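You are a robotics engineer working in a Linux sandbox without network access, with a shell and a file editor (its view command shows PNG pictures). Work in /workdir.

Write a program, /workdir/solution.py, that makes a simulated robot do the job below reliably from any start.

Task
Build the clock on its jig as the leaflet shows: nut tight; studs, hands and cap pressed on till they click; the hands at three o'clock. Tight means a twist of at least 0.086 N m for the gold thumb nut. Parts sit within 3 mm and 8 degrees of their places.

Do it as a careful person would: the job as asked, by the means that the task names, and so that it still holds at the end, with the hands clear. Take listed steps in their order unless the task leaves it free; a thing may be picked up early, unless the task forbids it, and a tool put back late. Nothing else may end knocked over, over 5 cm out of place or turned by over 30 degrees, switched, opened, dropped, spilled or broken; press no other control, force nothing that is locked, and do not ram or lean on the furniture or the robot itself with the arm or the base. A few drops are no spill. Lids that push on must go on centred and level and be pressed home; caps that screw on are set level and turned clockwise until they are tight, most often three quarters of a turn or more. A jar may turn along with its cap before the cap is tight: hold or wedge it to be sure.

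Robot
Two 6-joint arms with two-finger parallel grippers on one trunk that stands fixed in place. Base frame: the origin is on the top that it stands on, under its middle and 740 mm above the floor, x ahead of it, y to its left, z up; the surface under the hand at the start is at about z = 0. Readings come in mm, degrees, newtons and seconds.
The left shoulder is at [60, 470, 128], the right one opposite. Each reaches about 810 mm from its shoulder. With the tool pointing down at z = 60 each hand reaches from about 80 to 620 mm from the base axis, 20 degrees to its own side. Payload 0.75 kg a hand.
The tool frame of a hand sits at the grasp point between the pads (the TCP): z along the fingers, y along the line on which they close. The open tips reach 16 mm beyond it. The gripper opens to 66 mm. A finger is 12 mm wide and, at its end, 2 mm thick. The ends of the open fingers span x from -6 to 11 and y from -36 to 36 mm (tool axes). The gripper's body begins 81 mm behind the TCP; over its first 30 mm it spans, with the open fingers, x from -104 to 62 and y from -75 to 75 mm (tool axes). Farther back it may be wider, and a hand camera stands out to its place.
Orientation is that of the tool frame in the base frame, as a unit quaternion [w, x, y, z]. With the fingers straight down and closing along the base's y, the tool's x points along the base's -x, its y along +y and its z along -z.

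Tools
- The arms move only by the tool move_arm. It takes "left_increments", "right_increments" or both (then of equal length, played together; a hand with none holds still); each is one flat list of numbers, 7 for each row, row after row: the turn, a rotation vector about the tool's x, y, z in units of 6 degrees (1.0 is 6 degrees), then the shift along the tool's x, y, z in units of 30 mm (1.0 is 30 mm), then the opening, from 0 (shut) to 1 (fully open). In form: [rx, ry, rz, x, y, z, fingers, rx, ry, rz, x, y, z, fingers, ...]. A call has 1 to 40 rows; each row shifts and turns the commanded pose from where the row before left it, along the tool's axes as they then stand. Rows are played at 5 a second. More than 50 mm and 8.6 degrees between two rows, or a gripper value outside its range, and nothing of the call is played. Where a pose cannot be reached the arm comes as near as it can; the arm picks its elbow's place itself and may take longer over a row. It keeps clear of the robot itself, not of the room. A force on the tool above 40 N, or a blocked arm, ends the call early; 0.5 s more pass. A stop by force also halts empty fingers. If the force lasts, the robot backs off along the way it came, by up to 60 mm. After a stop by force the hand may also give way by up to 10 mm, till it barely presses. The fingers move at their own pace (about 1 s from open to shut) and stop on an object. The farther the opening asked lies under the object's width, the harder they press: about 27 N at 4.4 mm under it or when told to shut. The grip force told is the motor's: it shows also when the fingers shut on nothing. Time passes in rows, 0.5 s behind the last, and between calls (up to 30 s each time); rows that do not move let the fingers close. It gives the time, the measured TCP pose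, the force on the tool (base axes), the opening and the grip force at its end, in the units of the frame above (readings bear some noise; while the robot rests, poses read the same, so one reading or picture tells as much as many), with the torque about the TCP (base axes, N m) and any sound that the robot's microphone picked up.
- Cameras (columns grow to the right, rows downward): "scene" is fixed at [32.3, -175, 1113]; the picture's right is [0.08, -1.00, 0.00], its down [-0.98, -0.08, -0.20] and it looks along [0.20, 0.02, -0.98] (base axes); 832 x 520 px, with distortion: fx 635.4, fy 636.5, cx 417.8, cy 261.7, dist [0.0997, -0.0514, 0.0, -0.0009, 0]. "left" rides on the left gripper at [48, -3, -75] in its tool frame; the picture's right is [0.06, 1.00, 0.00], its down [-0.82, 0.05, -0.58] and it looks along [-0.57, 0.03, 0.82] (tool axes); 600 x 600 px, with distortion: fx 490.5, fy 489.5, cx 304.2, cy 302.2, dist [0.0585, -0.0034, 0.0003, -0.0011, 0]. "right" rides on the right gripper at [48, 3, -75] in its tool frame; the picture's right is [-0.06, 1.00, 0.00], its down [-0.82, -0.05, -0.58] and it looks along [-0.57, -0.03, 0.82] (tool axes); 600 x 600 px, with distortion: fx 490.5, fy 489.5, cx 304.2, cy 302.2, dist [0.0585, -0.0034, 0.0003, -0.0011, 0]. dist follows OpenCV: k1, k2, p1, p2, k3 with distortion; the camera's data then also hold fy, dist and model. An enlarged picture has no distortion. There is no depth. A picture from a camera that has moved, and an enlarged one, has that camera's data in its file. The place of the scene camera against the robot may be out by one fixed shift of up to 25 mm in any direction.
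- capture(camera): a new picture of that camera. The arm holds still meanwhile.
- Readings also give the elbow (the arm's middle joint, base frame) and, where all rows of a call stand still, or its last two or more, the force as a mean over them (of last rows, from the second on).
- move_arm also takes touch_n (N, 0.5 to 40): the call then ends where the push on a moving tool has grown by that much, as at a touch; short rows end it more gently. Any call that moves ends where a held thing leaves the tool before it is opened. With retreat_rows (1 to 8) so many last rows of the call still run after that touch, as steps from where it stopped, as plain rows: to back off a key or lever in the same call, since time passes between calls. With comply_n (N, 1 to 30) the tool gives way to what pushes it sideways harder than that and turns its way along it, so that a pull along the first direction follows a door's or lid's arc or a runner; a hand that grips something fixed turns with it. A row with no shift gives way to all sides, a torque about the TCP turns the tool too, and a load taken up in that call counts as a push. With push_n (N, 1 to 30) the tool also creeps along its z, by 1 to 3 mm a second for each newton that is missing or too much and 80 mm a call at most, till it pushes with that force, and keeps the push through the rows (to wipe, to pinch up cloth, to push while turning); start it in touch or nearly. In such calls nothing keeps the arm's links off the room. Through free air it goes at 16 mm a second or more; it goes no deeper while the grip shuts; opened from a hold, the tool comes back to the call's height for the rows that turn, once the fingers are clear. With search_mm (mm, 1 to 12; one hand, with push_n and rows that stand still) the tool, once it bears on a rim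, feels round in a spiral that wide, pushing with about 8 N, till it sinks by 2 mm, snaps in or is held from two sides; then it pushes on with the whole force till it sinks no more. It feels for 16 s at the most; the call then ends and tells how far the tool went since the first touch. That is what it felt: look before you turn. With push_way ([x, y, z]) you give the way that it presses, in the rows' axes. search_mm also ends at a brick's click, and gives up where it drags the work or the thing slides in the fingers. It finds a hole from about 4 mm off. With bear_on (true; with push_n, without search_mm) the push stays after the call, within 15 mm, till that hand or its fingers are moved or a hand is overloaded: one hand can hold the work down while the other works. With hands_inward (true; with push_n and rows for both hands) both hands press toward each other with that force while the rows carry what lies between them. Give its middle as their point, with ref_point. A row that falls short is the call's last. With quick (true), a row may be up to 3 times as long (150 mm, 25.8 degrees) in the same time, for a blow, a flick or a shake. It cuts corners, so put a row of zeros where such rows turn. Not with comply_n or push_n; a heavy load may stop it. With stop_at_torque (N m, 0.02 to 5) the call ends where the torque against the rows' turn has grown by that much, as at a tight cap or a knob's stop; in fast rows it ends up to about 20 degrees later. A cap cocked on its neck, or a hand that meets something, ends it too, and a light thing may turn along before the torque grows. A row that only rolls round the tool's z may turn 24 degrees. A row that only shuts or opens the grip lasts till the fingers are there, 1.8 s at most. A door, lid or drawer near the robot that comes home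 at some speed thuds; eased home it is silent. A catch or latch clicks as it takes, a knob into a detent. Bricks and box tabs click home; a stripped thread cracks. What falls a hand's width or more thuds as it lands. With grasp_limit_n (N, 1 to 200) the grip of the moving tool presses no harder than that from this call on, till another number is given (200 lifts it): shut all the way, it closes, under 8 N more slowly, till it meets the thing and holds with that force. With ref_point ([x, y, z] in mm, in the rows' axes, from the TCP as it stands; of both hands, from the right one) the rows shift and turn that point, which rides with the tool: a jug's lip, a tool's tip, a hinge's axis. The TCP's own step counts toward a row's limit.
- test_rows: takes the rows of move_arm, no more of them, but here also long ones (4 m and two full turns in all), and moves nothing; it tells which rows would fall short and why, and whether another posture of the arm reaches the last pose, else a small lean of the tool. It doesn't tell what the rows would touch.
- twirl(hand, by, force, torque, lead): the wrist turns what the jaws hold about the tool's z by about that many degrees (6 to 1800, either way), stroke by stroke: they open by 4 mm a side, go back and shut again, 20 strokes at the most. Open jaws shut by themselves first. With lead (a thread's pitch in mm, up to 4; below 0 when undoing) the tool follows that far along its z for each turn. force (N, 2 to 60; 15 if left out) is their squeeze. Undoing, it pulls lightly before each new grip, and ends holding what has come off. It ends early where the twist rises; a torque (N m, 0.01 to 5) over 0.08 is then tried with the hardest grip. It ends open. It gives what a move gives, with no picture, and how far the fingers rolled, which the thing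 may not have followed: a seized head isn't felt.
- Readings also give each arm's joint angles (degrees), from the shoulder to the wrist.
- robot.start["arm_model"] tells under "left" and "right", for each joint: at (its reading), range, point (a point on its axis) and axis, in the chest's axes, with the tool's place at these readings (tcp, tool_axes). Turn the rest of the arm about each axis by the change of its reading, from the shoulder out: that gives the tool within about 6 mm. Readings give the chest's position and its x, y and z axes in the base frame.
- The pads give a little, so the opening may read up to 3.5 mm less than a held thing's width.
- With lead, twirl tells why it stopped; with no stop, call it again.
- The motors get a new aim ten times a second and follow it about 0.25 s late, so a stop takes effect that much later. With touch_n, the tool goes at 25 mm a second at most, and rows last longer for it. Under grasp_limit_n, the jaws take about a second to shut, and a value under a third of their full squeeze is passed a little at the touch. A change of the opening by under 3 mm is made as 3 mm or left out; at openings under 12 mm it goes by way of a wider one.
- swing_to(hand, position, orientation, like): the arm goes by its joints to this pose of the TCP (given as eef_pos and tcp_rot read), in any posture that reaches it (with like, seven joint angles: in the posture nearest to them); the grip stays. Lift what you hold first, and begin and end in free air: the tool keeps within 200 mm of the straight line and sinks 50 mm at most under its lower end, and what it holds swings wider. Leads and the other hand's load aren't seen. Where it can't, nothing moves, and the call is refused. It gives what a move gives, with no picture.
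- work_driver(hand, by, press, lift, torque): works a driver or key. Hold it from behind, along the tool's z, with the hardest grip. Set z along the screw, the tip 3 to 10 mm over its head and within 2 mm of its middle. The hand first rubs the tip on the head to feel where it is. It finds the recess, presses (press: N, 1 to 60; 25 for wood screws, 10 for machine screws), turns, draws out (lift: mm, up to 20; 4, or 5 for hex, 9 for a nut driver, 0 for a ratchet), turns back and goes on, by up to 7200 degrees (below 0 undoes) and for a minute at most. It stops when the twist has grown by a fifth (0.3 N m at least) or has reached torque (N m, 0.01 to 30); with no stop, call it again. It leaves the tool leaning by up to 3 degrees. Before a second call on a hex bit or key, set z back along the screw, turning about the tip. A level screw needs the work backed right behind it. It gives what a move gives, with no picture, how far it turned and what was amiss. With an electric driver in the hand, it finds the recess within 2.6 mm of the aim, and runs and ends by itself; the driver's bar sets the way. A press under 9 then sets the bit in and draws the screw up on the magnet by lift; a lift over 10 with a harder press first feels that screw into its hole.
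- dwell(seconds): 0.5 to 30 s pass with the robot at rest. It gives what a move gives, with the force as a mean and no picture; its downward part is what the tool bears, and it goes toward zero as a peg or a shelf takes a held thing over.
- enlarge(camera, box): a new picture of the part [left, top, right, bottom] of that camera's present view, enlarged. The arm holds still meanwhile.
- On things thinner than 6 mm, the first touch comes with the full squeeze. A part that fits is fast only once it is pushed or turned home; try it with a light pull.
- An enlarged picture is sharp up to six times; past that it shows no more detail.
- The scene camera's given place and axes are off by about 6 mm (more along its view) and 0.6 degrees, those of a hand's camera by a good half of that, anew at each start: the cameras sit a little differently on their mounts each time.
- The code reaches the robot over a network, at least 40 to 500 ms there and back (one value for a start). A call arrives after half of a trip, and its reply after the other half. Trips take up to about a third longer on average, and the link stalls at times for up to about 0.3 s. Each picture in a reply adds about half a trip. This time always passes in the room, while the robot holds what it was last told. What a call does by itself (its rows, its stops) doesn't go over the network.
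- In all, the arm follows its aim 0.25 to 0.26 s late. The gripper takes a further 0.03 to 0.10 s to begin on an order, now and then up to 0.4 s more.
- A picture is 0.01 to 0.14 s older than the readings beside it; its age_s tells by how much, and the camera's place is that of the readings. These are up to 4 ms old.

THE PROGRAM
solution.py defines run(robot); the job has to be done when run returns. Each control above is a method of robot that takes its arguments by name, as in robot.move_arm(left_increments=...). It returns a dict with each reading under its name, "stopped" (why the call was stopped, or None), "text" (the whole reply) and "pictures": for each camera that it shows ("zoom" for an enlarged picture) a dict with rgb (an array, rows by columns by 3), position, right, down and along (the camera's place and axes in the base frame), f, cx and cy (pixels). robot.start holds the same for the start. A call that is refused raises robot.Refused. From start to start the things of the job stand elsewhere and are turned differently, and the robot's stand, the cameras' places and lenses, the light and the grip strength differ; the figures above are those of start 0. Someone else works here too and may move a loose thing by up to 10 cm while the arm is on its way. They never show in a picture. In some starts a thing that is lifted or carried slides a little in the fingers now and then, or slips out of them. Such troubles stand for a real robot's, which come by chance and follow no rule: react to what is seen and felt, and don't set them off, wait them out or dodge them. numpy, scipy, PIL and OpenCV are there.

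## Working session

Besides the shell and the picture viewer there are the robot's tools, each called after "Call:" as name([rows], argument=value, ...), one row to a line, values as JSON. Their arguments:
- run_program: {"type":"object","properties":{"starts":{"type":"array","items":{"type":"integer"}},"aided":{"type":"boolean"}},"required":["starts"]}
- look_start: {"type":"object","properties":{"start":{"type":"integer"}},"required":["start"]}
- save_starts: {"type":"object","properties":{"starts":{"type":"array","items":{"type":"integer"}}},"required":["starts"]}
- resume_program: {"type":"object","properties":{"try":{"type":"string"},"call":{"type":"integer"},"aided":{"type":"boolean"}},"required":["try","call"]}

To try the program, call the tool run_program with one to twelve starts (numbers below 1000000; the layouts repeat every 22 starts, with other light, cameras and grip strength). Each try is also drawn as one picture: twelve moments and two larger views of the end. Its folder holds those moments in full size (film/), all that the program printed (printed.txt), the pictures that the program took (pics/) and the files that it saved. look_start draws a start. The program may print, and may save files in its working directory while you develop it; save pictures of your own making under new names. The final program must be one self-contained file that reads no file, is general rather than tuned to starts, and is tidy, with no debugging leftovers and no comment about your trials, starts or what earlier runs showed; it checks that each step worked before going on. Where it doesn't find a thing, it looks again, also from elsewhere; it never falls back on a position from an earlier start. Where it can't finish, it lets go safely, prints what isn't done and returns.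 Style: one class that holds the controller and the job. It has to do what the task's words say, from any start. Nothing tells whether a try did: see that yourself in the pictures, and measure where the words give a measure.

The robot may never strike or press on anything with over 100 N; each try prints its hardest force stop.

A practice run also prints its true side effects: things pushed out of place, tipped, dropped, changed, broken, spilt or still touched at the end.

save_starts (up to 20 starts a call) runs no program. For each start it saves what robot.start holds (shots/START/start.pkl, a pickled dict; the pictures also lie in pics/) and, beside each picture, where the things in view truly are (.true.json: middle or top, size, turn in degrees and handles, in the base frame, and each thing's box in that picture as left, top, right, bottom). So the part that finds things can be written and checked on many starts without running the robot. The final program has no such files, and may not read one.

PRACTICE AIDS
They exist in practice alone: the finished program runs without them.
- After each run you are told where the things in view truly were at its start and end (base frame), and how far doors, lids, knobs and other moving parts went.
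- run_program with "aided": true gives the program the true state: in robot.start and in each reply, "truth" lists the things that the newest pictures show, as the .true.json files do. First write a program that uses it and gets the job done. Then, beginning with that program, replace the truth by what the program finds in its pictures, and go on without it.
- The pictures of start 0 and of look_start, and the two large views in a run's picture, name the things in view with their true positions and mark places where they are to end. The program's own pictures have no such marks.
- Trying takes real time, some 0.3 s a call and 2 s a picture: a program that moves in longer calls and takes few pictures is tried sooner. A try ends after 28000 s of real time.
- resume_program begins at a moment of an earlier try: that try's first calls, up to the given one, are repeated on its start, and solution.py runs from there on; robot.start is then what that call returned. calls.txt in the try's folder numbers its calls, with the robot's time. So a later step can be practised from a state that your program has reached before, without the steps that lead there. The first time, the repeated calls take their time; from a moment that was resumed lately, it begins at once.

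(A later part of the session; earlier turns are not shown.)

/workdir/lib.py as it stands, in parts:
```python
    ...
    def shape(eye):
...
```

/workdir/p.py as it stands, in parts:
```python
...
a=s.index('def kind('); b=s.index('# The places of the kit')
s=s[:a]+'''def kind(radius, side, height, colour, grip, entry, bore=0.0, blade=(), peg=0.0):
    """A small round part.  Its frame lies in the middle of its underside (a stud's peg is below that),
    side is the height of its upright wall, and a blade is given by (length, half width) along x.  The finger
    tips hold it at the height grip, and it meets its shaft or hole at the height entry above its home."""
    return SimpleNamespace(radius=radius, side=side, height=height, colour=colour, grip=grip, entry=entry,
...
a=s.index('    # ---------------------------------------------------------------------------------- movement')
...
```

```bash
cd /workdir && sed -n 1510,1813p solution.py
```

```text
            return eye + (seen - eye) * (height - eye[2]) / (seen[2] - eye[2])

        for base, seat in seats:
            if norm(at(seat[2]) - seat) < 4:
                return base, seat
        for height in (self.where("dial")[2, 3] + DIAL_H, MAT_Z, JIG_Z, 0):
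            base, level = self.ground(at(height + kind.peg))
            if level == height:
                break
        return base, at(height + kind.peg)

    def find_part(self, part, base, home):
        """Seeks a part that was moved or dropped."""
        kind, mat, goal = KINDS[part.name], self.where("mat"), apply(self.where(base), home[:3, 3])
        seats = [(base, goal)] + [("mat", apply(mat, peg)) for peg in PEGS if kind.bore > 4]
        if kind.peg:
            seats += [("mat", apply(mat, place)) for name, place, _ in POCKETS if KINDS[name].peg]
            seats += [("dial", apply(self.where("dial"), hole_place(hour))) for hour in range(12)]
        for view, place in self.sights(part.last_seen):
            for other in self.parts:
                if other.on:
                    hide(view, inv(view.camera) @ self.place_of(other), part_hulls(other.name), 2)
            hide(view, inv(view.camera) @ mat, [PEG_HULL + peg for peg in PEGS if kind.bore < 4], 2)
            for shape in (part_shape(part.name, True), part_shape(part.name, False)):
                for fit in scan(view, shape, MAT_Z, place[:2] - 125, place[:2] + 125, range(0, 360, 6) if kind.blade else [0], 0.8, 8):
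                    on, at = self.resting_place(kind, seats, view.camera[:3, 3], fit.pose[:3, 3])
                    there = fit_pose(view, shape, pose(fit.pose[:3, :3], at), spread(1.5, 1.5, 0, 0, 0, 2 * bool(kind.blade)))
                    if max(fit.match, there.match) > 0.7 and all(norm(at - tried) > 6 for tried in part.tried):
                        part.tried.append(at)
                        part.on, part.doubt, part.placed = on, 4, at is goal
                        part.pose = home if part.placed else inv(self.where(on)) @ there.pose
                        return
        raise Unfinished("the %s was not found" % part.name)

    def finger_room(self, T, part):
        """How far the opened fingers stay from what lies around a part."""
        width = 2 * KINDS[part.name].radius + 14
        at = np.vstack([apply(T, finger_corners(width, side, (0, 10, 20, 40, 62))) for side in (1, -1)])
        dial = self.where("dial")[:3, 3]
        distances = []
        if part.doubt > 1:      # it has left its pocket
            distances += [from_post(at, apply(self.where("mat"), peg), 10, 30) for peg in PEGS]
            distances += [from_post(at, apply(self.where("jig"), post), 12, POST_Z) for post in POSTS]
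            distances += [from_block(at, self.where("jig"), 36, 36, NEST_Z + CASE_H)]
        if part.on != "dial":
            distances.append(from_post(at, dial, DIAL_R, dial[2] + DIAL_H))
        for other in self.parts:
            if other.on and other is not part:
                kind, place = KINDS[other.name], self.place_of(other)
                distances.append(from_post(at, place[:3, 3], kind.radius, place[2, 3] + kind.height))
        return np.min(distances)

    def plan_part(self, part, base, home):
        """The lean of the hand, and its yaws at the part and at its home."""
        arm, kind, here, there = self.right, KINDS[part.name], self.place_of(part), self.where(base) @ home
        yaws = heading(here[:3, 3] - shoulder(arm.side)) + np.r_[-180:-15:15, -15:45:4, 45:180:15]
        inward = heading(self.where(base)[:3, 3] - there[:3, 3]) if kind.peg else 50

        def taking(yaw):
            """Washers and hubs have eight flats, and are held best by two of these."""
            T = tool_at(apply(here, (0, 0, kind.grip)), yaw, lean)
            off_flats = abs((yaw - yaw_of(here)) % 45 - 22.5) * bool(kind.bore)
            return min(self.ease(arm, T, backed(T, 40)), 5 * self.finger_room(T, part)) - abs(wrap(yaw - 20)) / 40 - off_flats / 3

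        def putting(yaw):
            T = tool_at(apply(there, (0, 0, kind.grip)), yaw, lean)
            return self.ease(arm, T, raised(T, 40)) - abs(wrap(yaw - 50)) / 40 - max(abs(wrap(yaw - inward)) - 80, 0) / 10 * bool(kind.peg)

        options = []
        for lean in (0, 10, 20, 30, -15, -30):
            if kind.blade:
                pairs = [(yaw_of(here) + angle, yaw_of(there) + angle) for end in (0, 180) for angle in end + np.linspace(-45, 45, 9)]
            else:
                pairs = [(max(yaws, key=taking), max(yaws, key=putting))]
            options += [(min(taking(a), putting(b)) - abs(lean) / 4, lean, a, b) for a, b in pairs]
            if max(options)[0] > 10:
                break
        if max(options)[0] < -25 and part.doubt > 1:
            raise Unfinished("the %s lies where the hand can't get at it" % part.name)
        return max(options)[1:]

    def take(self, arm, part, yaw, lean):
        """Closes in on a part by the hand's camera, grasps it and lifts it."""
        kind, shape = KINDS[part.name], part_shape(part.name, self.ground(self.place_of(part)[:3, 3])[1] == MAT_Z)

        def grip(distance):
            tips = apply(self.place_of(part), (0, 0, kind.grip))
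            T = tool_at((*tips[:2], max(tips[2], self.ground(tips)[1] + abs(lean) / 9)), yaw, lean)
            return shift(np.clip(-from_foot(self.as_read(arm, T), arm.side), 0, 2.5)) @ backed(T, distance)

        self.travel(arm, grip(32), opening=OPEN)
        for distance, pace, doubt in ((14, 6, part.doubt), (5, 3, 1)):
            fit = fit_pose(self.see_work(arm, part.on), shape, self.place_of(part), spread(doubt, doubt, 0, 0, 0, 3 * bool(kind.blade)))
            if fit.match < 0.42:
                part.on = None
                raise Mishap("it is not where it was")
            part.pose = inv(self.where(part.on)) @ fit.pose
            self.move(arm, grip(distance), pace, opening=2 * kind.radius + 14)
        for slack in (0, 0.3, 0.6, 1, 2):
            self.move(arm, grip(0), 3)
            if self.knocks > 1:
                raise Mishap("the fingers can't get at it")
            off = apply(inv(grip(0)), tips_of(self.tool(arm))) - (0, 0, TIP)
            if norm(off * (1, 0.7, 0)) > 1.5 + slack:
                self.move(arm, grip(7), 3)
            elif off[2] > -0.7 - slack:
                break
        self.grasp(arm, self.place_of(part), 2 * kind.radius, shape, part_hulls(part.name), bool(kind.blade))
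        arm.load.pose[1, 3] = 0
        part.source, part.on, part.tried = part.on, None, []
        self.move(arm, self.aloft(arm, self.tool(arm), 22) if lean > 15 else raised(self.tool(arm), 22), 6, learn=0)
        self.look(arm)
        arm.load.shape = part_shape(part.name, False)

    def put(self, arm, part, base, home):
        """Carries the held part to its home, which is given in the frame of the thing base, and lets it go there."""
        kind = KINDS[part.name]

        def aim(height):
            place = self.where(base) @ home
            return pose(rz(yaw_of(place) if kind.blade else arm.load.yaw), apply(place, (0, 0, height)))

        self.travel(arm, aim(kind.entry + 16) @ inv(arm.load.pose))
        self.see_work(arm, base)
        self.lower(arm, base, aim, kind.entry, kind.free, 4.5 if kind.bore > 4 else 3, () if kind.bore else (11, 16))
        self.release(arm, 2 * kind.radius + 12)
        part.on, part.pose, part.placed = base, home, True

    def inspect(self, arm, part):
        """Draws the hand up from a part that is in place, and gives how far the part is from its home."""
        kind = KINDS[part.name]
        self.move(arm, raised(self.tool(arm), 18), 6, opening=2 * kind.radius + 16, learn=0)
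        fit = fit_pose(self.see_work(arm, part.on), part_shape(part.name, False), self.place_of(part),
                       spread(0.2, 0.2, 2, 0, 0, 6 * bool(kind.blade)))
        if fit.match < 0.35 and not self.clicked():
            part.on, part.placed = None, False
            raise Mishap("it did not stay in its place")
        return fit.step

    def regrip(self, arm, part, height, yaw):
        """Shuts the upright fingers on a part that is in place, at a height above its home."""
        for above in (9, 3, 0):
            self.move(arm, tool_at(apply(self.place_of(part), (0, 0, height + above)), yaw), 3 + above / 3)
        self.shut_on(arm, 2 * KINDS[part.name].radius)

    def set_hand(self, arm, part):
        """Turns a clock hand by its hub till it points as it should, and presses it home."""
        kind = KINDS[part.name]
        for _ in range(8):
            off = self.inspect(arm, part)[5]
            if abs(off) > (4.5 if self.clicked() else 2.5):
                self.regrip(arm, part, kind.grip + 1.5, camera_yaw(self.tool(arm)))
                self.play(arm, [self.angles(arm) + (0, 0, 0, 0, 0, arm.side * off)], learn=0)
                self.release(arm, 2 * kind.radius + 12)
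            elif self.clicked():
                return
            else:
                self.press_home(arm, part)
        raise Mishap("it doesn't point as it should")

    def press_home(self, arm, part):
        """Presses on the top of a part with the finger tips."""
        kind = KINDS[part.name]
        top = tool_at(apply(self.place_of(part), (0, 0, kind.height + 1)), camera_yaw(self.tool(arm)))
        self.move(arm, raised(top, 16), 6)
        self.fingers(arm, 8 if kind.bore else 0)
        for height in (8, 3, -1):
            self.move(arm, raised(top, height), 3, learn=0.5 * (height > 0))
        self.press(arm, (14, 19, 24, 29, 34))
        self.move(arm, raised(top, 3), 4, learn=0)
        if not self.clicked():
            raise Mishap("it did not click")

    def tighten(self, arm, nut):
        """Turns the nut clockwise, stroke by stroke, till its twist holds the wrist back."""
        def height():
            return max(7 - 0.75 * nut.turned / 360, 3)

        def roll(yaws):
            path = [self.angles(arm)]
            for angle in yaws:
                path.append(self.angles_for(arm, tool_at(apply(self.place_of(nut), (0, 0, height())), angle), path[-1]))
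            self.play(arm, path[1:], learn=0)
            return (path[-1] - self.angles(arm))[5]

        def is_tight():
            """The joints' friction shows in the twist, so it has to be well above what is asked."""
            if nut.turned < THREAD:
                return twists[-1] > 3 * TIGHT
            return max(twists[-2:]) > 2.3 * TIGHT or min(twists[-5:]) > 1.7 * TIGHT

        middle = self.angles(arm)[0]
        yaw, most, twists = middle - self.angles(arm)[5], max(nut.turned, THREAD) + 900, [0]
        self.regrip(arm, nut, height(), yaw)
        while not is_tight():
            if yaw < middle - 160 or nut.turned > most:
                self.release(arm, 40)
                if nut.turned > most:
                    raise Mishap("it doesn't get tight")
                roll(np.linspace(yaw, middle + 165, 41)[1:])
                yaw = middle + 165
                self.see_work(arm, "dial")
                self.settle(arm, tool_at(apply(self.place_of(nut), (0, 0, height())), yaw), 1.2, 2)
                self.shut_on(arm, 2 * KINDS["nut"].radius)
            step = min(40 if nut.turned < THREAD - 70 else 10, 6 if twists[-1] > 1.4 * TIGHT else 40, yaw - middle + 165)
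            behind = roll(np.linspace(yaw, yaw - step, 6)[1:])
            yaw, nut.turned = yaw - step, nut.turned + step
            felt = -self.reading(arm)[:3, 2] @ self.reply[arm.name + "_moment"]
            twists.append((WRIST_STIFFNESS * behind + felt) / 2)
        self.release(arm, 36)
        if self.inspect(arm, nut)[2] > 2.5:
            raise Mishap("it is not down on its washer")

    def fit_part(self, part, base, home):
        """Takes a part from wherever it is to its home and makes it fast."""
        arm, kind = self.right, KINDS[part.name]
        try:
            if not part.on:
                self.find_part(part, base, home)
            if part.placed:
                self.travel(arm, tool_at(apply(self.place_of(part), (0, 0, kind.height + 4)), 45), opening=2 * kind.radius + 16)
            else:
                lean, take_yaw, put_yaw = self.plan_part(part, base, home)
                self.take(arm, part, take_yaw, lean)
                arm.load.yaw = yaw_of(tool_at((0, 0, 0), put_yaw, lean) @ arm.load.pose)
                self.put(arm, part, base, home)
            if kind.blade:
                self.set_hand(arm, part)
            else:
                self.inspect(arm, part)
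            if part.name == "nut":
                self.tighten(arm, part)
            if kind.clicks and not self.clicked():
                self.press_home(arm, part)
        finally:
            part.last_seen = tips_of(self.tool(arm))
            if arm.load:
                self.put_back(arm)
                part.on, part.doubt = part.source, 4

    def check_time(self):
        """Checks with the arms out of the way that the hands of the finished clock have not been turned."""
        self.park(self.right)
        view = self.closer("dial") or self.find("dial")
        for hand in (part for part in self.parts if KINDS[part.name].blade):
            fit = fit_pose(view, part_shape(hand.name, False), self.place_of(hand), spread(0.7, 0.7, 1, 0, 0, 6))
            if fit.match > 0.5 and abs(fit.step[5]) > 8:
                self.built.remove(hand.name)
                raise Unfinished("the %s has been turned by %.0f degrees" % (hand.name, fit.step[5]))

    # ------------------------------------------------------------------------------------- steps

    def steps(self):
        """The leaflet's steps, each as its name, a method and its arguments."""
        def fitting(name, base, home):
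            spare = [part for part in self.parts if part.name == name and not part.placed]
            return name, self.fit_part, max(spare, key=lambda part: part.pose[0, 3]), base, home

        yield "survey", self.survey
        yield "movement", self.seat_movement
        yield fitting("rubber washer", "movement", shift(z=CASE_H))
        yield "dial", self.lay_dial
        yield fitting("steel washer", "dial", shift(z=DIAL_H))
        yield fitting("nut", "dial", shift(z=DIAL_H + 1.6))
        for hour in (0, 3, 6, 9, 1, 2, 4, 5, 7, 8, 10, 11):
            yield fitting("pearl stud" if hour % 3 else "gold stud", "dial", pose(position=hole_place(hour)))
        yield fitting("hour hand", "dial", pose(rz(-90), (0, 0, DIAL_H + 13)))
        yield fitting("minute hand", "dial", shift(z=DIAL_H + 21.5))
        yield fitting("cap", "dial", shift(z=DIAL_H + 30.5))
        yield "last look", self.check_time

    def attempt(self, name, step, *arguments):
        """Does a step; after a mishap it looks at the bench anew and goes on from how things then are."""
        for tries in range(6):
            self.knocks = 0
            try:
                if tries:
                    self.take_stock()
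                step(*arguments)
                self.built.append(name)
                return
            except Mishap as trouble:
                print("%s: %s" % (name, trouble))
            finally:
                self.busy = None
        raise Unfinished("the %s could not be fitted" % name)

    def build(self):
        try:
            for step in self.steps():
                self.attempt(*step)
        except (Unfinished, self.robot.Refused) as trouble:
            left = ", ".join(name for name, count in LEAFLET if self.built.count(name) < count)
            print("Stopped: %s. Not done: %s." % (trouble, left))
        for arm in (self.left, self.right) if self.stand is not None else ():
            for last_step in (self.put_back, self.park):
                try:
                    last_step(arm)
                except (Unfinished, Mishap, self.robot.Refused) as trouble:
                    print("The %s hand: %s" % (arm.name, trouble))


def run(robot):
    ClockBuilder(robot).build()
```

```bash
cd /workdir && ls -t x*.py | head -5; cat x29.py; ls runs | tail -45 | grep -v "^04[6789]"; ls -d runs/045*; cat runs/045*/printed.txt | head -40; head -5 runs/049_start154/calls.txt; cat mk.py
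```

```text
x30.py
x22.py
x21.py
x20.py
x1.py
runs/045_start129
gripping moment [-0.27, 0.08, 0.28] wrist -110.5 width 22.7
dwell moment [-0.18, 0.1, 0.24] wrist -110.3 width 22.7
opened moment [-0.17, 0.07, 0.08] wrist -109.6 width 36.7
dwell moment [-0.15, 0.06, 0.09] wrist -109.6 width 36.7
1 0.3 s capture
2 16.3 s enlarge
3 17.0 s capture
4 21.0 s enlarge
5 21.6 s capture
import sys,glob,base64,zlib
# mk.py [final] [exp=file] [state=run/tag]
o=dict(a.split('=') if '=' in a else (a,1) for a in sys.argv[1:])
s=''.join(open(f).read() for f in sorted(glob.glob('src/[a-y]_*.py')))
open('lib.py','w').write(s)
if 'final' not in o:
    s+=open('src/z_dev.py').read()
    if 'exp' in o: s+=open(o['exp']).read()
    if 'state' in o:
        r,t=o['state'].split('/'); s+='\nSTATE = %r\n'%base64.b64encode(zlib.compress(open(glob.glob(f'runs/{r}*/state_{t}.pkl')[0],'rb').read())).decode()
    if 'stop' in o: s+='\nSTOP = %s\n'%o['stop']
    if 'mishap' in o.get('state',''): s+='\nSTOCK = True\n'
if 'final' in o: s=''.join(l for l in s.splitlines(True) if not l.strip().startswith(('say(','mark(')))
compile(s,'s','exec'); open('solution.py','w').write(s)cat: x29.py: No such file or directory
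```

```bash
cd /workdir && cat runs/045_start129/solution.py; tail -8 runs/045_start129/calls.txt; echo; n=$(wc -l < runs/045_start129/calls.txt); echo "129:"; awk -v a=$((n-40)) -v b=$((n+8)) 'NR>=a&&NR<=b{printf "%s:%s:%s ", $1,$2,substr($4,1,4)}' runs/044_start129/calls.txt; echo; echo "154:"; awk 'NR>=130&&NR<=300{printf "%s:%s:%s ", $1,$2,substr($4,1,4)}' runs/049_start154/calls.txt
```

```text
def run(robot):
    def show(tag, r):
        print(tag, "moment", r["right_moment"], "wrist", r["right_joint angles"][-1], "width", r["right_gripper_width"])
    show("gripping", robot.start)
    show("dwell", robot.dwell(seconds=1))
    show("opened", robot.move_arm(right_increments=[0] * 6 + [0.55]))
    show("dwell", robot.dwell(seconds=1))
313 513.2 s move_arm
314 514.8 s move_arm
315 516.5 s move_arm
316 518.1 s move_arm
317 519.9 s move_arm
318 521.5 s dwell
319 522.5 s move_arm
320 524.1 s dwell

129:
280:451.5:move 281:453.2:move 282:454.8:move 283:456.5:move 284:458.3:move 285:460.1:move 286:461.8:move 287:463.4:move 288:465.1:move 289:465.9:move 290:466.9:move 291:475.7:move 292:475.8:capt 293:477.3:move 294:478.2:move 295:479.4:move 296:481.2:move 297:482.9:move 298:484.5:move 299:486.2:move 300:488.0:move 301:489.9:move 302:491.5:move 303:493.2:move 304:494.8:move 305:495.7:move 306:496.7:move 307:505.5:move 308:505.6:capt 309:507.0:move 310:508.2:move 311:509.9:move 312:511.6:move 313:513.2:move 314:514.8:move 315:516.5:move 316:518.1:move 317:519.9:move 318:520.7:move 319:521.7:move 320:523.2:move 321:523.3:capt 322:525.2:move 323:526.1:swin 324:531.1:move 325:531.2:capt 326:533.4:move 327:533.5:capt 328:535.6:move 
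154:
130:239.1:move 131:241.3:move 132:248.2:move 133:248.6:enla 134:253.5:move 135:253.8:capt 136:256.1:move 137:256.4:capt 138:258.4:move 139:259.8:move 140:261.2:move 141:262.8:move 142:263.1:capt 143:265.9:move 144:266.2:capt 145:268.4:move 146:268.7:capt 147:270.0:move 148:271.0:move 149:272.5:move 150:273.7:move 151:274.9:move 152:276.2:move 153:277.4:move 154:278.6:move 155:279.8:move 156:281.1:move 157:282.3:move 158:283.5:move 159:284.5:move 160:285.7:move 161:287.3:move 162:287.6:capt 163:291.7:move 164:292.0:capt 165:294.1:move 166:296.7:move 167:297.0:enla 168:297.6:enla 169:298.1:enla 170:302.0:move 171:302.3:capt 172:304.6:move 173:304.9:capt 174:306.9:move 175:308.1:move 176:309.5:move 177:311.1:move 178:311.4:capt 179:314.7:move 180:314.9:capt 181:317.0:move 182:317.2:capt 183:318.6:move 184:319.7:move 185:320.9:move 186:322.1:move 187:323.4:move 188:324.7:move 189:326.0:move 190:327.1:move 191:328.4:move 192:329.6:move 193:330.6:move 194:331.9:move 195:333.5:move 196:333.9:capt 197:335.5:move 198:336.7:move 199:337.7:move 200:339.1:move 201:341.3:move 202:343.1:move 203:344.9:move 204:346.8:move 205:347.8:move 206:349.0:move 207:357.9:move 208:358.2:capt 209:360.1:move 210:361.5:move 211:363.4:move 212:365.4:move 213:367.2:move 214:369.0:move 215:370.9:move 216:372.7:move 217:374.8:move 218:376.6:move 219:378.4:move 220:379.4:move 221:380.8:move 222:389.8:move 223:390.8:move 224:391.1:capt 225:392.8:move 226:394.2:move 227:396.2:move 228:398.0:move 229:399.8:move 230:401.6:move 231:403.5:move 232:405.3:move 233:407.1:move 234:408.9:move 235:410.7:move 236:411.8:move 237:413.0:move 238:422.0:move 239:422.2:capt 240:424.6:move 241:426.4:move 242:428.2:move 243:430.1:move 244:431.9:move 245:433.8:move 246:435.9:move 247:437.9:move 248:439.8:move 249:441.6:move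 250:442.6:move 251:443.8:move 252:452.7:move 253:453.0:capt 254:454.9:move 255:455.9:move 256:457.3:move 257:459.5:move 258:461.3:move 259:463.3:move 260:465.1:move 261:467.1:move 262:468.9:move 263:471.0:move 264:472.8:move 265:474.6:move 266:475.6:move 267:476.8:move 268:485.8:move 269:486.0:capt 270:487.9:move 271:489.3:move 272:491.1:move 273:492.9:move 274:495.0:move 275:497.0:move 276:498.9:move 277:500.9:move 278:502.9:move 279:504.8:move 280:506.6:move 281:507.5:move 282:508.8:move 283:517.7:move 284:518.7:move 285:519.0:capt 286:520.8:move 287:521.8:move 288:523.4:move 289:525.2:move 290:527.0:move 291:528.9:move 292:530.9:move 293:532.9:move 294:534.9:move 295:537.0:move 296:538.9:move 297:540.7:move 298:541.7:move 299:543.0:move 300:552.1:move 
```

```bash
cd /workdir && awk 'NR>=300&&NR<=380{printf "%s:%s:%s ", $1,$2,substr($4,1,4)}' runs/049_start154/calls.txt; cp runs/045_start129/solution.py solution.py
```

```text
300:552.1:move 301:552.3:capt 302:554.1:move 303:555.6:move 304:557.4:move 305:559.2:move 306:561.0:move 307:563.0:move 308:564.8:move 309:566.6:move 310:568.5:move 311:569.5:move 312:570.8:move 313:572.4:move 314:572.7:capt 315:579.4:move 316:579.7:capt 317:582.1:move 318:582.4:capt 319:584.6:move 320:585.8:move 321:586.8:move 322:588.3:move 323:589.9:move 324:590.2:capt 325:594.5:move 326:594.7:capt 327:596.7:move 328:596.9:capt 329:598.6:move 330:599.8:move 331:601.2:move 332:602.5:move 333:603.5:move 334:604.7:move 335:605.9:move 336:607.1:move 337:608.1:move 338:609.2:move 339:610.5:move 340:612.1:move 341:612.4:capt 342:617.3:move 343:617.5:capt 344:620.0:move 345:620.3:capt 346:622.4:move 347:623.9:move 348:625.3:move 349:626.7:move 350:628.1:move 351:629.7:move 352:630.0:capt 353:633.4:move 354:633.8:capt 355:635.6:move 356:635.9:capt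 357:637.4:move 358:638.6:move 359:639.9:move 360:641.1:move 361:642.3:move 362:643.7:move 363:644.9:move 364:645.9:move 365:647.1:move 366:648.3:move 367:649.3:move 368:650.3:move 369:651.4:move 370:652.6:move 371:654.2:move 372:654.5:capt 373:659.0:move 374:659.3:capt 375:661.9:move 376:662.2:capt 377:664.4:move 378:665.6:move 379:667.0:move 380:668.6:move 
```

Call:
resume_program(try="049_start154", call=310)

```text
start 154: the program ran to its end; ended at 573 s after 3 calls; force stops 0; side effects: none; picture: runs/050_start154/film.png
truly, at the start (base frame, mm): clock movement middle [436.0, 119.0, 30.0], turned -3.0 degrees; poured dial middle [261.0, -19.0, 43.0], turned -41.0 degrees; rubber washer middle [340.0, -316.0, 22.0], turned 98.0 degrees; steel washer middle [347.0, -369.0, 21.0], turned 98.0 degrees; gold thumb nut middle [354.0, -421.0, 16.0], turned 98.0 degrees; gold stud middle [261.0, -472.0, 14.0], turned 98.0 degrees; gold stud middle [300.0, -418.0, 14.0], turned 98.0 degrees; gold stud middle [203.0, -383.0, 14.0], turned 98.0 degrees; gold stud middle [209.0, -430.0, 14.0], turned 98.0 degrees; pearl stud middle [196.0, -335.0, 14.0], turned 98.0 degrees; pearl stud middle [248.0, -376.0, 14.0], turned 98.0 degrees; pearl stud middle [216.0, -478.0, 14.0], turned 98.0 degrees; pearl stud middle [288.0, -323.0, 14.0], turned 98.0 degrees; pearl stud middle [255.0, -424.0, 14.0], turned 98.0 degrees; pearl stud middle [307.0, -465.0, 14.0], turned 98.0 degrees; pearl stud middle [294.0, -370.0, 14.0], turned 98.0 degrees
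truly, at the end (base frame, mm): clock movement middle [311.0, -185.0, 57.0], turned -90.0 degrees; poured dial middle [297.0, -186.0, 49.0], turned -90.0 degrees; steel washer middle [297.0, -186.0, 53.0], turned 115.0 degrees; gold thumb nut middle [298.0, -185.0, 59.0], turned 38.0 degrees; gold stud middle [203.0, -383.0, 14.0], turned 98.0 degrees; gold stud middle [209.0, -430.0, 14.0], turned 98.0 degrees; pearl stud middle [196.0, -335.0, 14.0], turned 98.0 degrees; pearl stud middle [248.0, -377.0, 14.0], turned 98.0 degrees; pearl stud middle [215.0, -478.0, 14.0], turned 98.0 degrees; pearl stud middle [307.0, -466.0, 14.0], turned 98.0 degrees; pearl stud middle [242.0, -329.0, 14.0], turned 98.0 degrees; short hour hand middle [397.0, -327.0, 15.0], turned -82.0 degrees; long minute hand middle [440.0, -420.0, 15.0], turned 8.0 degrees; black end cap middle [390.0, -460.0, 16.0], turned 98.0 degrees; dial rest middle [261.0, -19.0, 20.0], turned 114.0 degrees; blue tile middle [298.0, 370.0, 5.0], turned 88.0 degrees
gripping moment [-0.13, 0.13, 0.27] wrist -117.8 width 22.3
dwell moment [-0.11, 0.1, 0.18] wrist -117.4 width 22.3
opened moment [0.12, -0.2, 0.06] wrist -116.2 width 36.5
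dwell moment [0.1, -0.18, 0.02] wrist -116.2 width 36.5
```

```bash
cd /workdir && cp final_b.py solution.py && cmp solution.py runs/049_start146/solution.py && echo same; ls runs/049_start149/pics | grep -v json | head -60 | tr '\n' ' '; echo; awk 'NR<=125{printf "%s:%s:%s ", $1,$2,substr($4,1,4)}' runs/049_start149/calls.txt; cat ends.py
```

```text
same
000_left.png 000_right.png 000_scene.png 001_scene.png 002_zoom.png 004_scene.png 005_zoom.png 006_scene.png 007_zoom.png 008_scene.png 009_zoom.png 010_scene.png 013_right.png 015_right.png 018_right.png 021_left.png 023_left.png 026_left.png 028_left.png 031_left.png 033_left.png 038_left.png 042_right.png 045_right.png 047_right.png 050_right.png 054_right.png 058_zoom.png 059_zoom.png 060_zoom.png 061_zoom.png 062_scene.png 063_zoom.png 066_right.png 068_right.png 070_right.png 075_right.png 078_right.png 080_right.png 093_right.png 095_zoom.png 097_zoom.png 100_zoom.png 101_zoom.png 102_zoom.png 103_zoom.png 106_right.png 108_right.png 110_right.png 114_right.png 117_right.png 119_right.png 132_right.png 134_zoom.png 135_zoom.png 137_right.png 140_right.png 145_right.png 147_right.png 149_right.png 
1:0.2:capt 2:16.1:enla 3:16.6:capt 4:20.1:enla 5:20.6:capt 6:24.0:enla 7:24.4:capt 8:28.6:enla 9:28.9:capt 10:30.6:swin 11:31.5:move 12:31.6:capt 13:33.6:move 14:33.8:capt 15:35.4:move 16:35.5:capt 17:36.9:swin 18:37.7:move 19:37.9:capt 20:39.8:move 21:40.0:capt 22:42.0:move 23:42.1:capt 24:44.9:move 25:45.1:capt 26:49.8:move 27:49.9:capt 28:54.0:move 29:54.2:capt 30:55.6:move 31:56.5:swin 32:59.7:move 33:59.9:capt 34:63.7:move 35:67.2:move 36:67.4:capt 37:71.2:move 38:71.3:capt 39:74.1:move 40:74.2:capt 41:78.2:move 42:78.3:capt 43:81.5:move 44:87.1:move 45:87.3:capt 46:88.8:move 47:93.1:move 48:93.3:enla 49:93.7:enla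 50:94.1:enla 51:94.4:enla 52:94.8:capt 53:97.9:enla 54:103.8:move 55:103.9:capt 56:105.6:move 57:105.8:capt 58:107.4:move 59:107.6:capt 60:108.8:move 61:110.1:move 62:111.1:move 63:111.3:capt 64:117.1:move 65:117.3:capt 66:119.6:move 67:119.7:capt 68:121.0:move 69:121.9:move 70:122.9:move 71:124.0:move 72:125.1:move 73:126.1:move 74:127.2:move 75:128.1:move 76:129.7:move 77:131.4:move 78:131.6:capt 79:138.3:move 80:138.4:enla 81:138.7:enla 82:140.0:move 83:141.1:move 84:141.3:enla 85:141.7:enla 86:142.1:enla 87:142.4:enla 88:149.4:move 89:149.6:capt 90:151.3:move 91:151.4:capt 92:153.0:move 93:153.1:capt 94:154.4:move 95:155.7:move 96:156.7:move 97:156.9:capt 98:173.0:move 99:173.2:capt 100:177.3:move 101:177.4:capt 102:188.6:move 103:189.7:move 104:190.8:move 105:191.8:move 106:192.7:move 107:193.8:move 108:194.8:move 109:195.7:move 110:197.8:move 111:199.4:move 112:199.6:capt 113:204.1:move 114:204.3:enla 115:204.6:enla 116:207.7:move 117:207.8:capt 118:210.0:move 119:210.2:capt 120:212.3:move 121:213.4:move 122:214.6:move 123:216.1:move 124:216.3:capt 125:218.7:move # ends.py RUN : last hand picture of every start
import glob,sys,cv2,numpy as np
tiles=[]
for d in sorted(glob.glob(f'runs/{sys.argv[1]}_*')):
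    f=sorted(glob.glob(d+'/pics/*.png'),key=lambda f:int(f.split('/')[-1].split('_')[0]))[-1]
    im=cv2.imread(f); h,w=im.shape[:2]; s=min(h,w); im=cv2.resize(im[(h-s)//2:(h+s)//2,(w-s)//2:(w+s)//2],(330,330),interpolation=cv2.INTER_AREA)
    cv2.putText(im,d.split('start')[1],(4,20),0,0.7,(0,255,255),2); tiles.append(im)
while len(tiles)%4: tiles.append(0*tiles[0])
cv2.imwrite('v/a.png',np.vstack([np.hstack(tiles[i:i+4]) for i in range(0,len(tiles),4)]))
```

View /workdir/runs/049_start149/film.png

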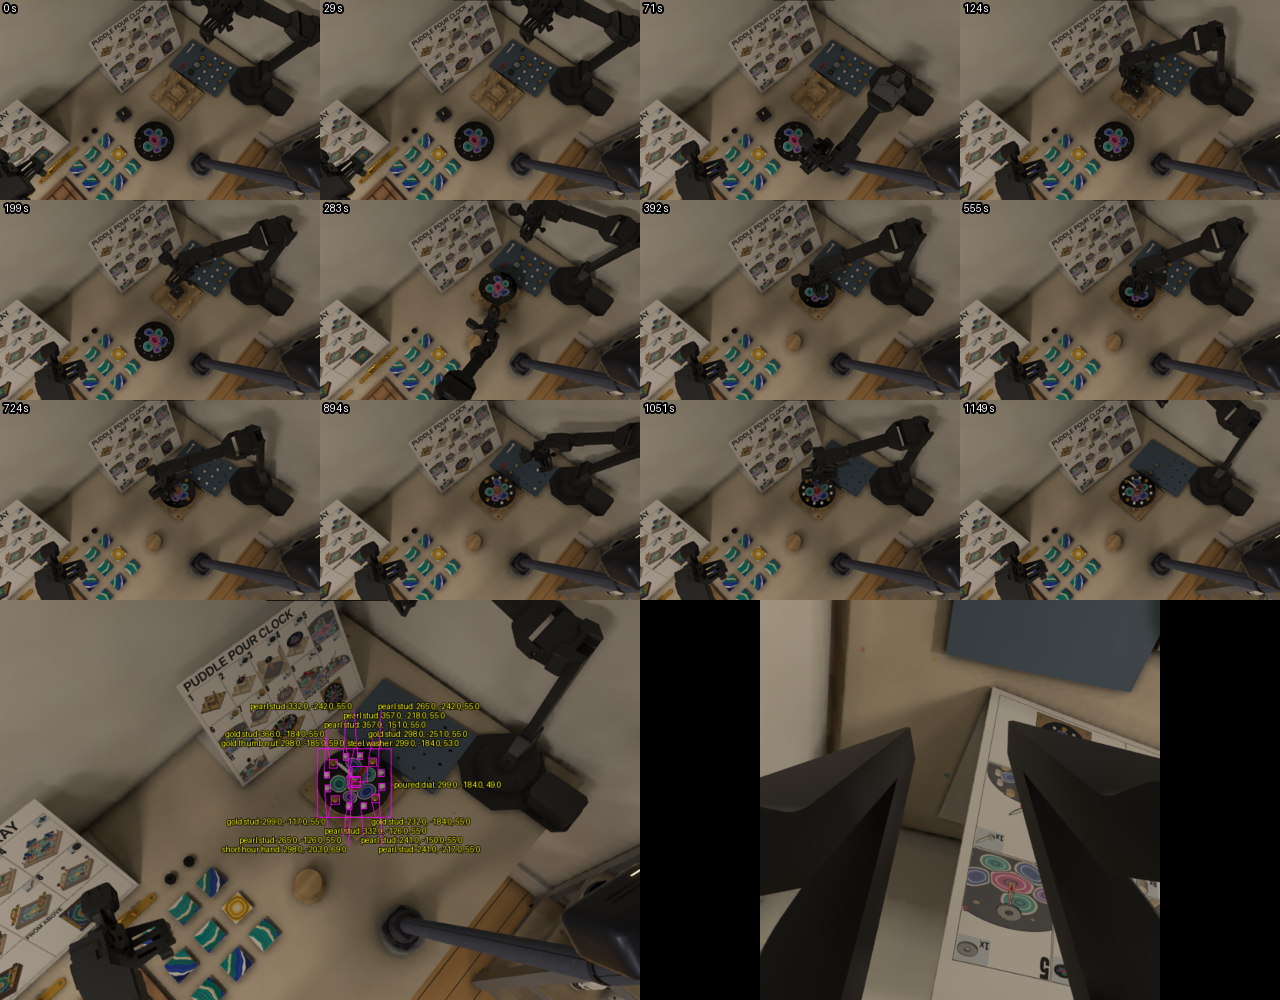

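```bash
cd /workdir && python3 - <<'E'
import cv2,numpy as np
t=[]
for n in "078_right 080_right 093_right 095_zoom 097_zoom 100_zoom 106_right 108_right 119_right 132_right 134_zoom 135_zoom".split():
    im=cv2.imread(f'runs/049_start149/pics/{n}.png'); h,w=im.shape[:2]; s=min(h,w)
    im=cv2.resize(im[(h-s)//2:(h+s)//2,(w-s)//2:(w+s)//2],(340,340),interpolation=cv2.INTER_AREA)
    im=np.clip(im*1.5,0,255).astype('uint8')
    cv2.putText(im,n,(4,20),0,0.7,(0,255,255),2); t.append(im)
cv2.imwrite('v/a.png',np.vstack([np.hstack(t[i:i+4]) for i in range(0,12,4)]))
E
```

```text
(no output)
```

View /workdir/v/a.png

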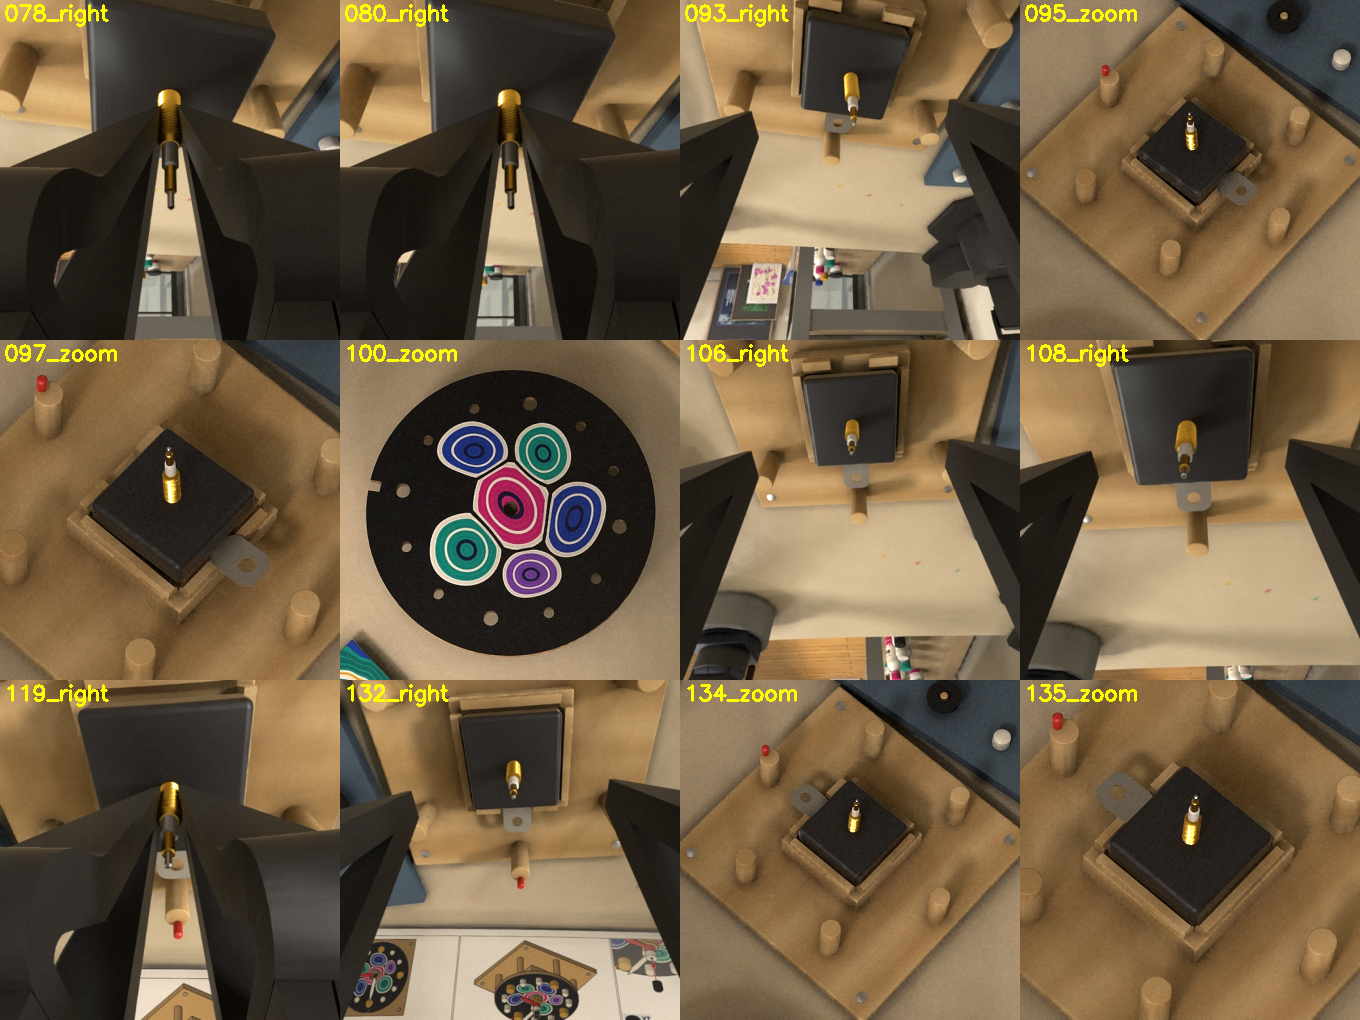

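```bash
cd /workdir && python3 - <<'E'
import cv2,numpy as np
t=[]
for n in "009_zoom 054_right 061_zoom 062_scene 063_zoom 066_right 068_right 070_right".split():
    im=cv2.imread(f'runs/049_start149/pics/{n}.png'); h,w=im.shape[:2]; s=min(h,w)
    im=cv2.resize(im[(h-s)//2:(h+s)//2,(w-s)//2:(w+s)//2],(380,380),interpolation=cv2.INTER_AREA)
    im=np.clip(im*1.5,0,255).astype('uint8')
    cv2.putText(im,n,(4,20),0,0.7,(0,255,255),2); t.append(im)
cv2.imwrite('v/a.png',np.vstack([np.hstack(t[i:i+4]) for i in range(0,8,4)]))
E
grep -n "def \(find\|closer\|take_stock\|observe\|survey\|overlook\|believe\|doubt\|search\|scan\|movement_shape\|best_\w*\)\b" solution.py; sed -n '/def believe/,/def take_stock/p' solution.py | head -150
```

```text
407:def movement_shape(eye, colour=COOL + DARK, sunk=False):
670:def scan(view, shape, height, low, high, yaws, grain, doubt=0, most=4, lying=np.eye(4)):
960:    def believe(self, name, T, *doubts):
967:    def doubt(self, name, *doubts):
980:    def overlook(self, point=None, radius=0):
1026:    def observe(self, view, name, least=0.45):
1079:    def closer(self, name):
1088:    def search(self, name):
1106:    def find(self, name):
1142:    def survey(self):
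1159:    def take_stock(self):
    def believe(self, name, T, *doubts):
        """Forgets where a thing was, and takes it to be near T."""
        slots = self.slots[name]
        self.anchors[name], self.errors[slots] = T, 0
        self.covariance[slots], self.covariance[:, slots] = 0, 0
        self.doubt(name, *doubts)

    def doubt(self, name, *doubts):
        self.covariance[np.ix_(self.slots[name], self.slots[name])] += spread(*doubts)

    def mounted(self, picture, source, mount):
        view = new_view(picture)
        given = view.camera
        view.source, view.mount = source, lambda errors: mount(given, errors[self.slots[source]])
        view.camera = view.mount(self.errors)
        return view

    def scene_view(self, picture):
        return self.mounted(picture, "scene", nudge)

    def overlook(self, point=None, radius=0):
        """A picture of the scene camera: all of it, or enlarged around a point."""
        if point is None:
            return self.scene_view(self.call("capture", camera="scene")["pictures"]["scene"])
        seen = apply(inv(self.scene.mount(self.errors)), point)
        size = np.array(self.scene.hidden.shape[::-1])
        half = size * np.clip(radius * self.scene.focal[0] / seen[2] / size[1], 1 / 12, 1 / 2)
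        middle = np.clip(pixels(self.scene, seen), half, size - half)
        box = [int(round(edge)) for edge in np.r_[middle - half, middle + half]]
        return self.scene_view(self.call("enlarge", camera="scene", box=box)["pictures"]["zoom"])

    def look(self, arm):
        """A picture of the hand's camera, with the fingers left out."""
        reading, q, lens = self.reading(arm), self.angles(arm), arm.lens
        view = self.mounted(self.call("capture", camera=arm.name)["pictures"][arm.name], arm.name,
                            lambda _, errors: nudge(reading, arm_error(q, arm.side, errors)) @ lens)
        fingers = [finger_corners(self.width(arm), side) for side in (1, -1)]
        if arm.load and arm.load.hulls:
            hide(view, inv(lens), fingers, 1)
            self.check_load(arm, view)
        hide(view, inv(lens), fingers)
        return view

    def check_load(self, arm, view):
        """Finds how the held thing lies in the fingers, and leaves it out of the view."""
        def fitted(roll, shifts, tilts, rolls):
            prior = spread(shifts, 0.25, shifts, 0.3, 0, 0.3) + np.outer(tilt, tilt) * tilts ** 2 + np.outer(spin, spin) * rolls ** 2
            fit = fit_pose(view, load.shape, load.pose @ pose(rz(roll)), prior)
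            fit.match -= fit.surprise ** 2 / 2 / max(len(fit.at), 16)
            return fit

        load, view.camera = arm.load, arm.lens
        tilt = np.r_[np.radians(np.cross((0, 1, 0), load.pose[:3, 3] - (0, 0, TIP - 3))), 0, 1, 0]
        spin = np.r_[0, 0, 0, load.pose[:3, 2]] * load.turns
        best = still = fitted(0, 0.35, 0.7, 1.5)
        for roll in (0, 16, -16, 32, -32, 48, -48) if load.turns else (0,):
            if best.match > (0.72 if roll else 0.85):
                break
            slid = fitted(roll, 3, 6 if load.turns else 1.5, 5)
            if slid.match > max(still.match + 0.15, best.match, 0.55):
                best = slid
        if best.match > 0.45:
            load.pose = best.pose
        hide(view, inv(arm.lens) @ load.pose, load.hulls)
        view.camera = view.mount(self.errors)

    def observe(self, view, name, least=0.45):
        """Fits a thing to a view and learns from the fit where it is and how the camera's carrier errs."""
        def seen(errors):
            return inv(view.mount(errors)) @ self.where(name, errors)

        def fitted(covariance):
            prior = (rates @ covariance @ rates.T + spread(0.12, 0.12, 0.12, 0.15, 0.15, 0.1)
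                     + 0.003 ** 2 * np.outer(*[np.r_[guess[:3, 3], 0, 0, 0]] * 2))
            return align(view, self.shape_of(name), lambda step: nudge(guess, step), prior), prior

        guess, rates = seen(self.errors), np.zeros((6, len(self.errors)))
        for slot in np.r_[self.slots[view.source], self.slots[name]]:
            rates[:, slot] = gap(seen(self.errors + 0.01 * (np.arange(len(self.errors)) == slot)), guess) / 0.01
        fit, prior = fitted(self.covariance)
        if view.source != "scene" and (fit.match < 0.6 or fit.surprise > 5):    # the arm may err more than was thought
            wider = self.covariance.copy()
            wider[np.ix_(*[self.slots[view.source]] * 2)] += spread(*0.3 * ARM_DOUBT)
            second = fitted(wider)
            if second[0].on_edge.sum() > 30 and second[0].match > (0.7 if fit.surprise > 5 else max(0.65, fit.match + 0.2)):
                (fit, prior), self.covariance = second, wider
        if fit.match < least or fit.surprise > 7:
            return False
        gain = self.covariance @ rates.T @ inv(prior)
        change = gain @ fit.step
        self.errors += gain @ (gap(nudge(guess, fit.step), seen(self.errors + change)) + rates @ change)
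        self.covariance -= gain @ (prior - fit.covariance) @ gain.T
        self.covariance = (self.covariance + self.covariance.T) / 2
        view.camera = view.mount(self.errors)
        return True

    def calibrate(self, arm):
        """Finds where the hand's camera sits from how the fingers show in it."""
        for opening in (OPEN, 14, 36):
            width = self.fingers(arm, opening)
            view = new_view(self.call("capture", camera=arm.name)["pictures"][arm.name])
            fit = align(view, lambda eye: finger_outline(width), lambda step: inv(nudge(arm.lens, step)), arm.lens_doubt)
            if fit.match > 0.5:
                arm.lens, arm.lens_doubt = nudge(arm.lens, fit.step), fit.covariance + spread(0.1, 0.1, 0.3, 0, 0, 0)

    # ------------------------------------------------------------------------------------ survey

    def shape_of(self, name):
        """What there is to be seen of one of the big things by now."""
        parts = [part for part in self.parts if part.on == name]
        if name == "mat":
            return joined([mat_shape] + [placed(part.pose, part_shape(part.name, True, 12)) for part in parts])
        if name == "dial":
            return covered(dial_shape, [(apply(part.pose, (0, 0, z)), KINDS[part.name].radius + 1.5)
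                                        for part in parts for z in (0.1, KINDS[part.name].height)])
        if name == "movement":
            return nested_movement_shape if self.where(name)[2, 3] > NEST_Z / 2 else movement_shape
        return jig_shape

    def closer(self, name):
        """Fits a thing to an enlarged picture of the scene camera, and gives that picture if it fits."""
        view = self.overlook(self.where(name)[:3, 3], THINGS[name].radius)
        if not self.observe(view, name, THINGS[name].match):
            return None
        if name == "movement":
            self.find_hanger(view)
        return view

    def search(self, name):
        """Seeks a thing all over the bench."""
        view, thing, fits = self.overlook(), THINGS[name], []
        for height in thing.heights:
            self.believe(name, shift(z=height), *np.zeros(6))
            fits += [(fit, height) for fit in scan(view, self.shape_of(name), height, (80, -580), (680, 280), thing.yaws, 2, 10)
                     if fit.match > 0.4 and (name != "movement" or (height > 0) == (norm((fit.pose - self.nest())[:2, 3]) < 50))]
        for fit, height in sorted(fits, key=lambda entry: -entry[0].match * entry[0].score):
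            known = self.errors.copy(), self.covariance.copy()
            self.believe(name, pose(fit.pose[:3, :3], (*fit.pose[:2, 3], height)), 30, 30, 0, 0, 0, 4)
            if self.observe(view, name, 0.4):
                self.doubt(name, *((1, 1, 3, height / 10, height / 10, 1) if name == "movement" else (1, 1, 0, 0, 0, 1)))
                close = self.closer(name)
                if close:
                    return close
            self.errors, self.covariance = known
        return None

    def find(self, name):
        """Finds one of the big things, if need be with the arms moved aside, and gives a close picture of it."""
        view = self.search(name)
        for place in ASIDES:
```

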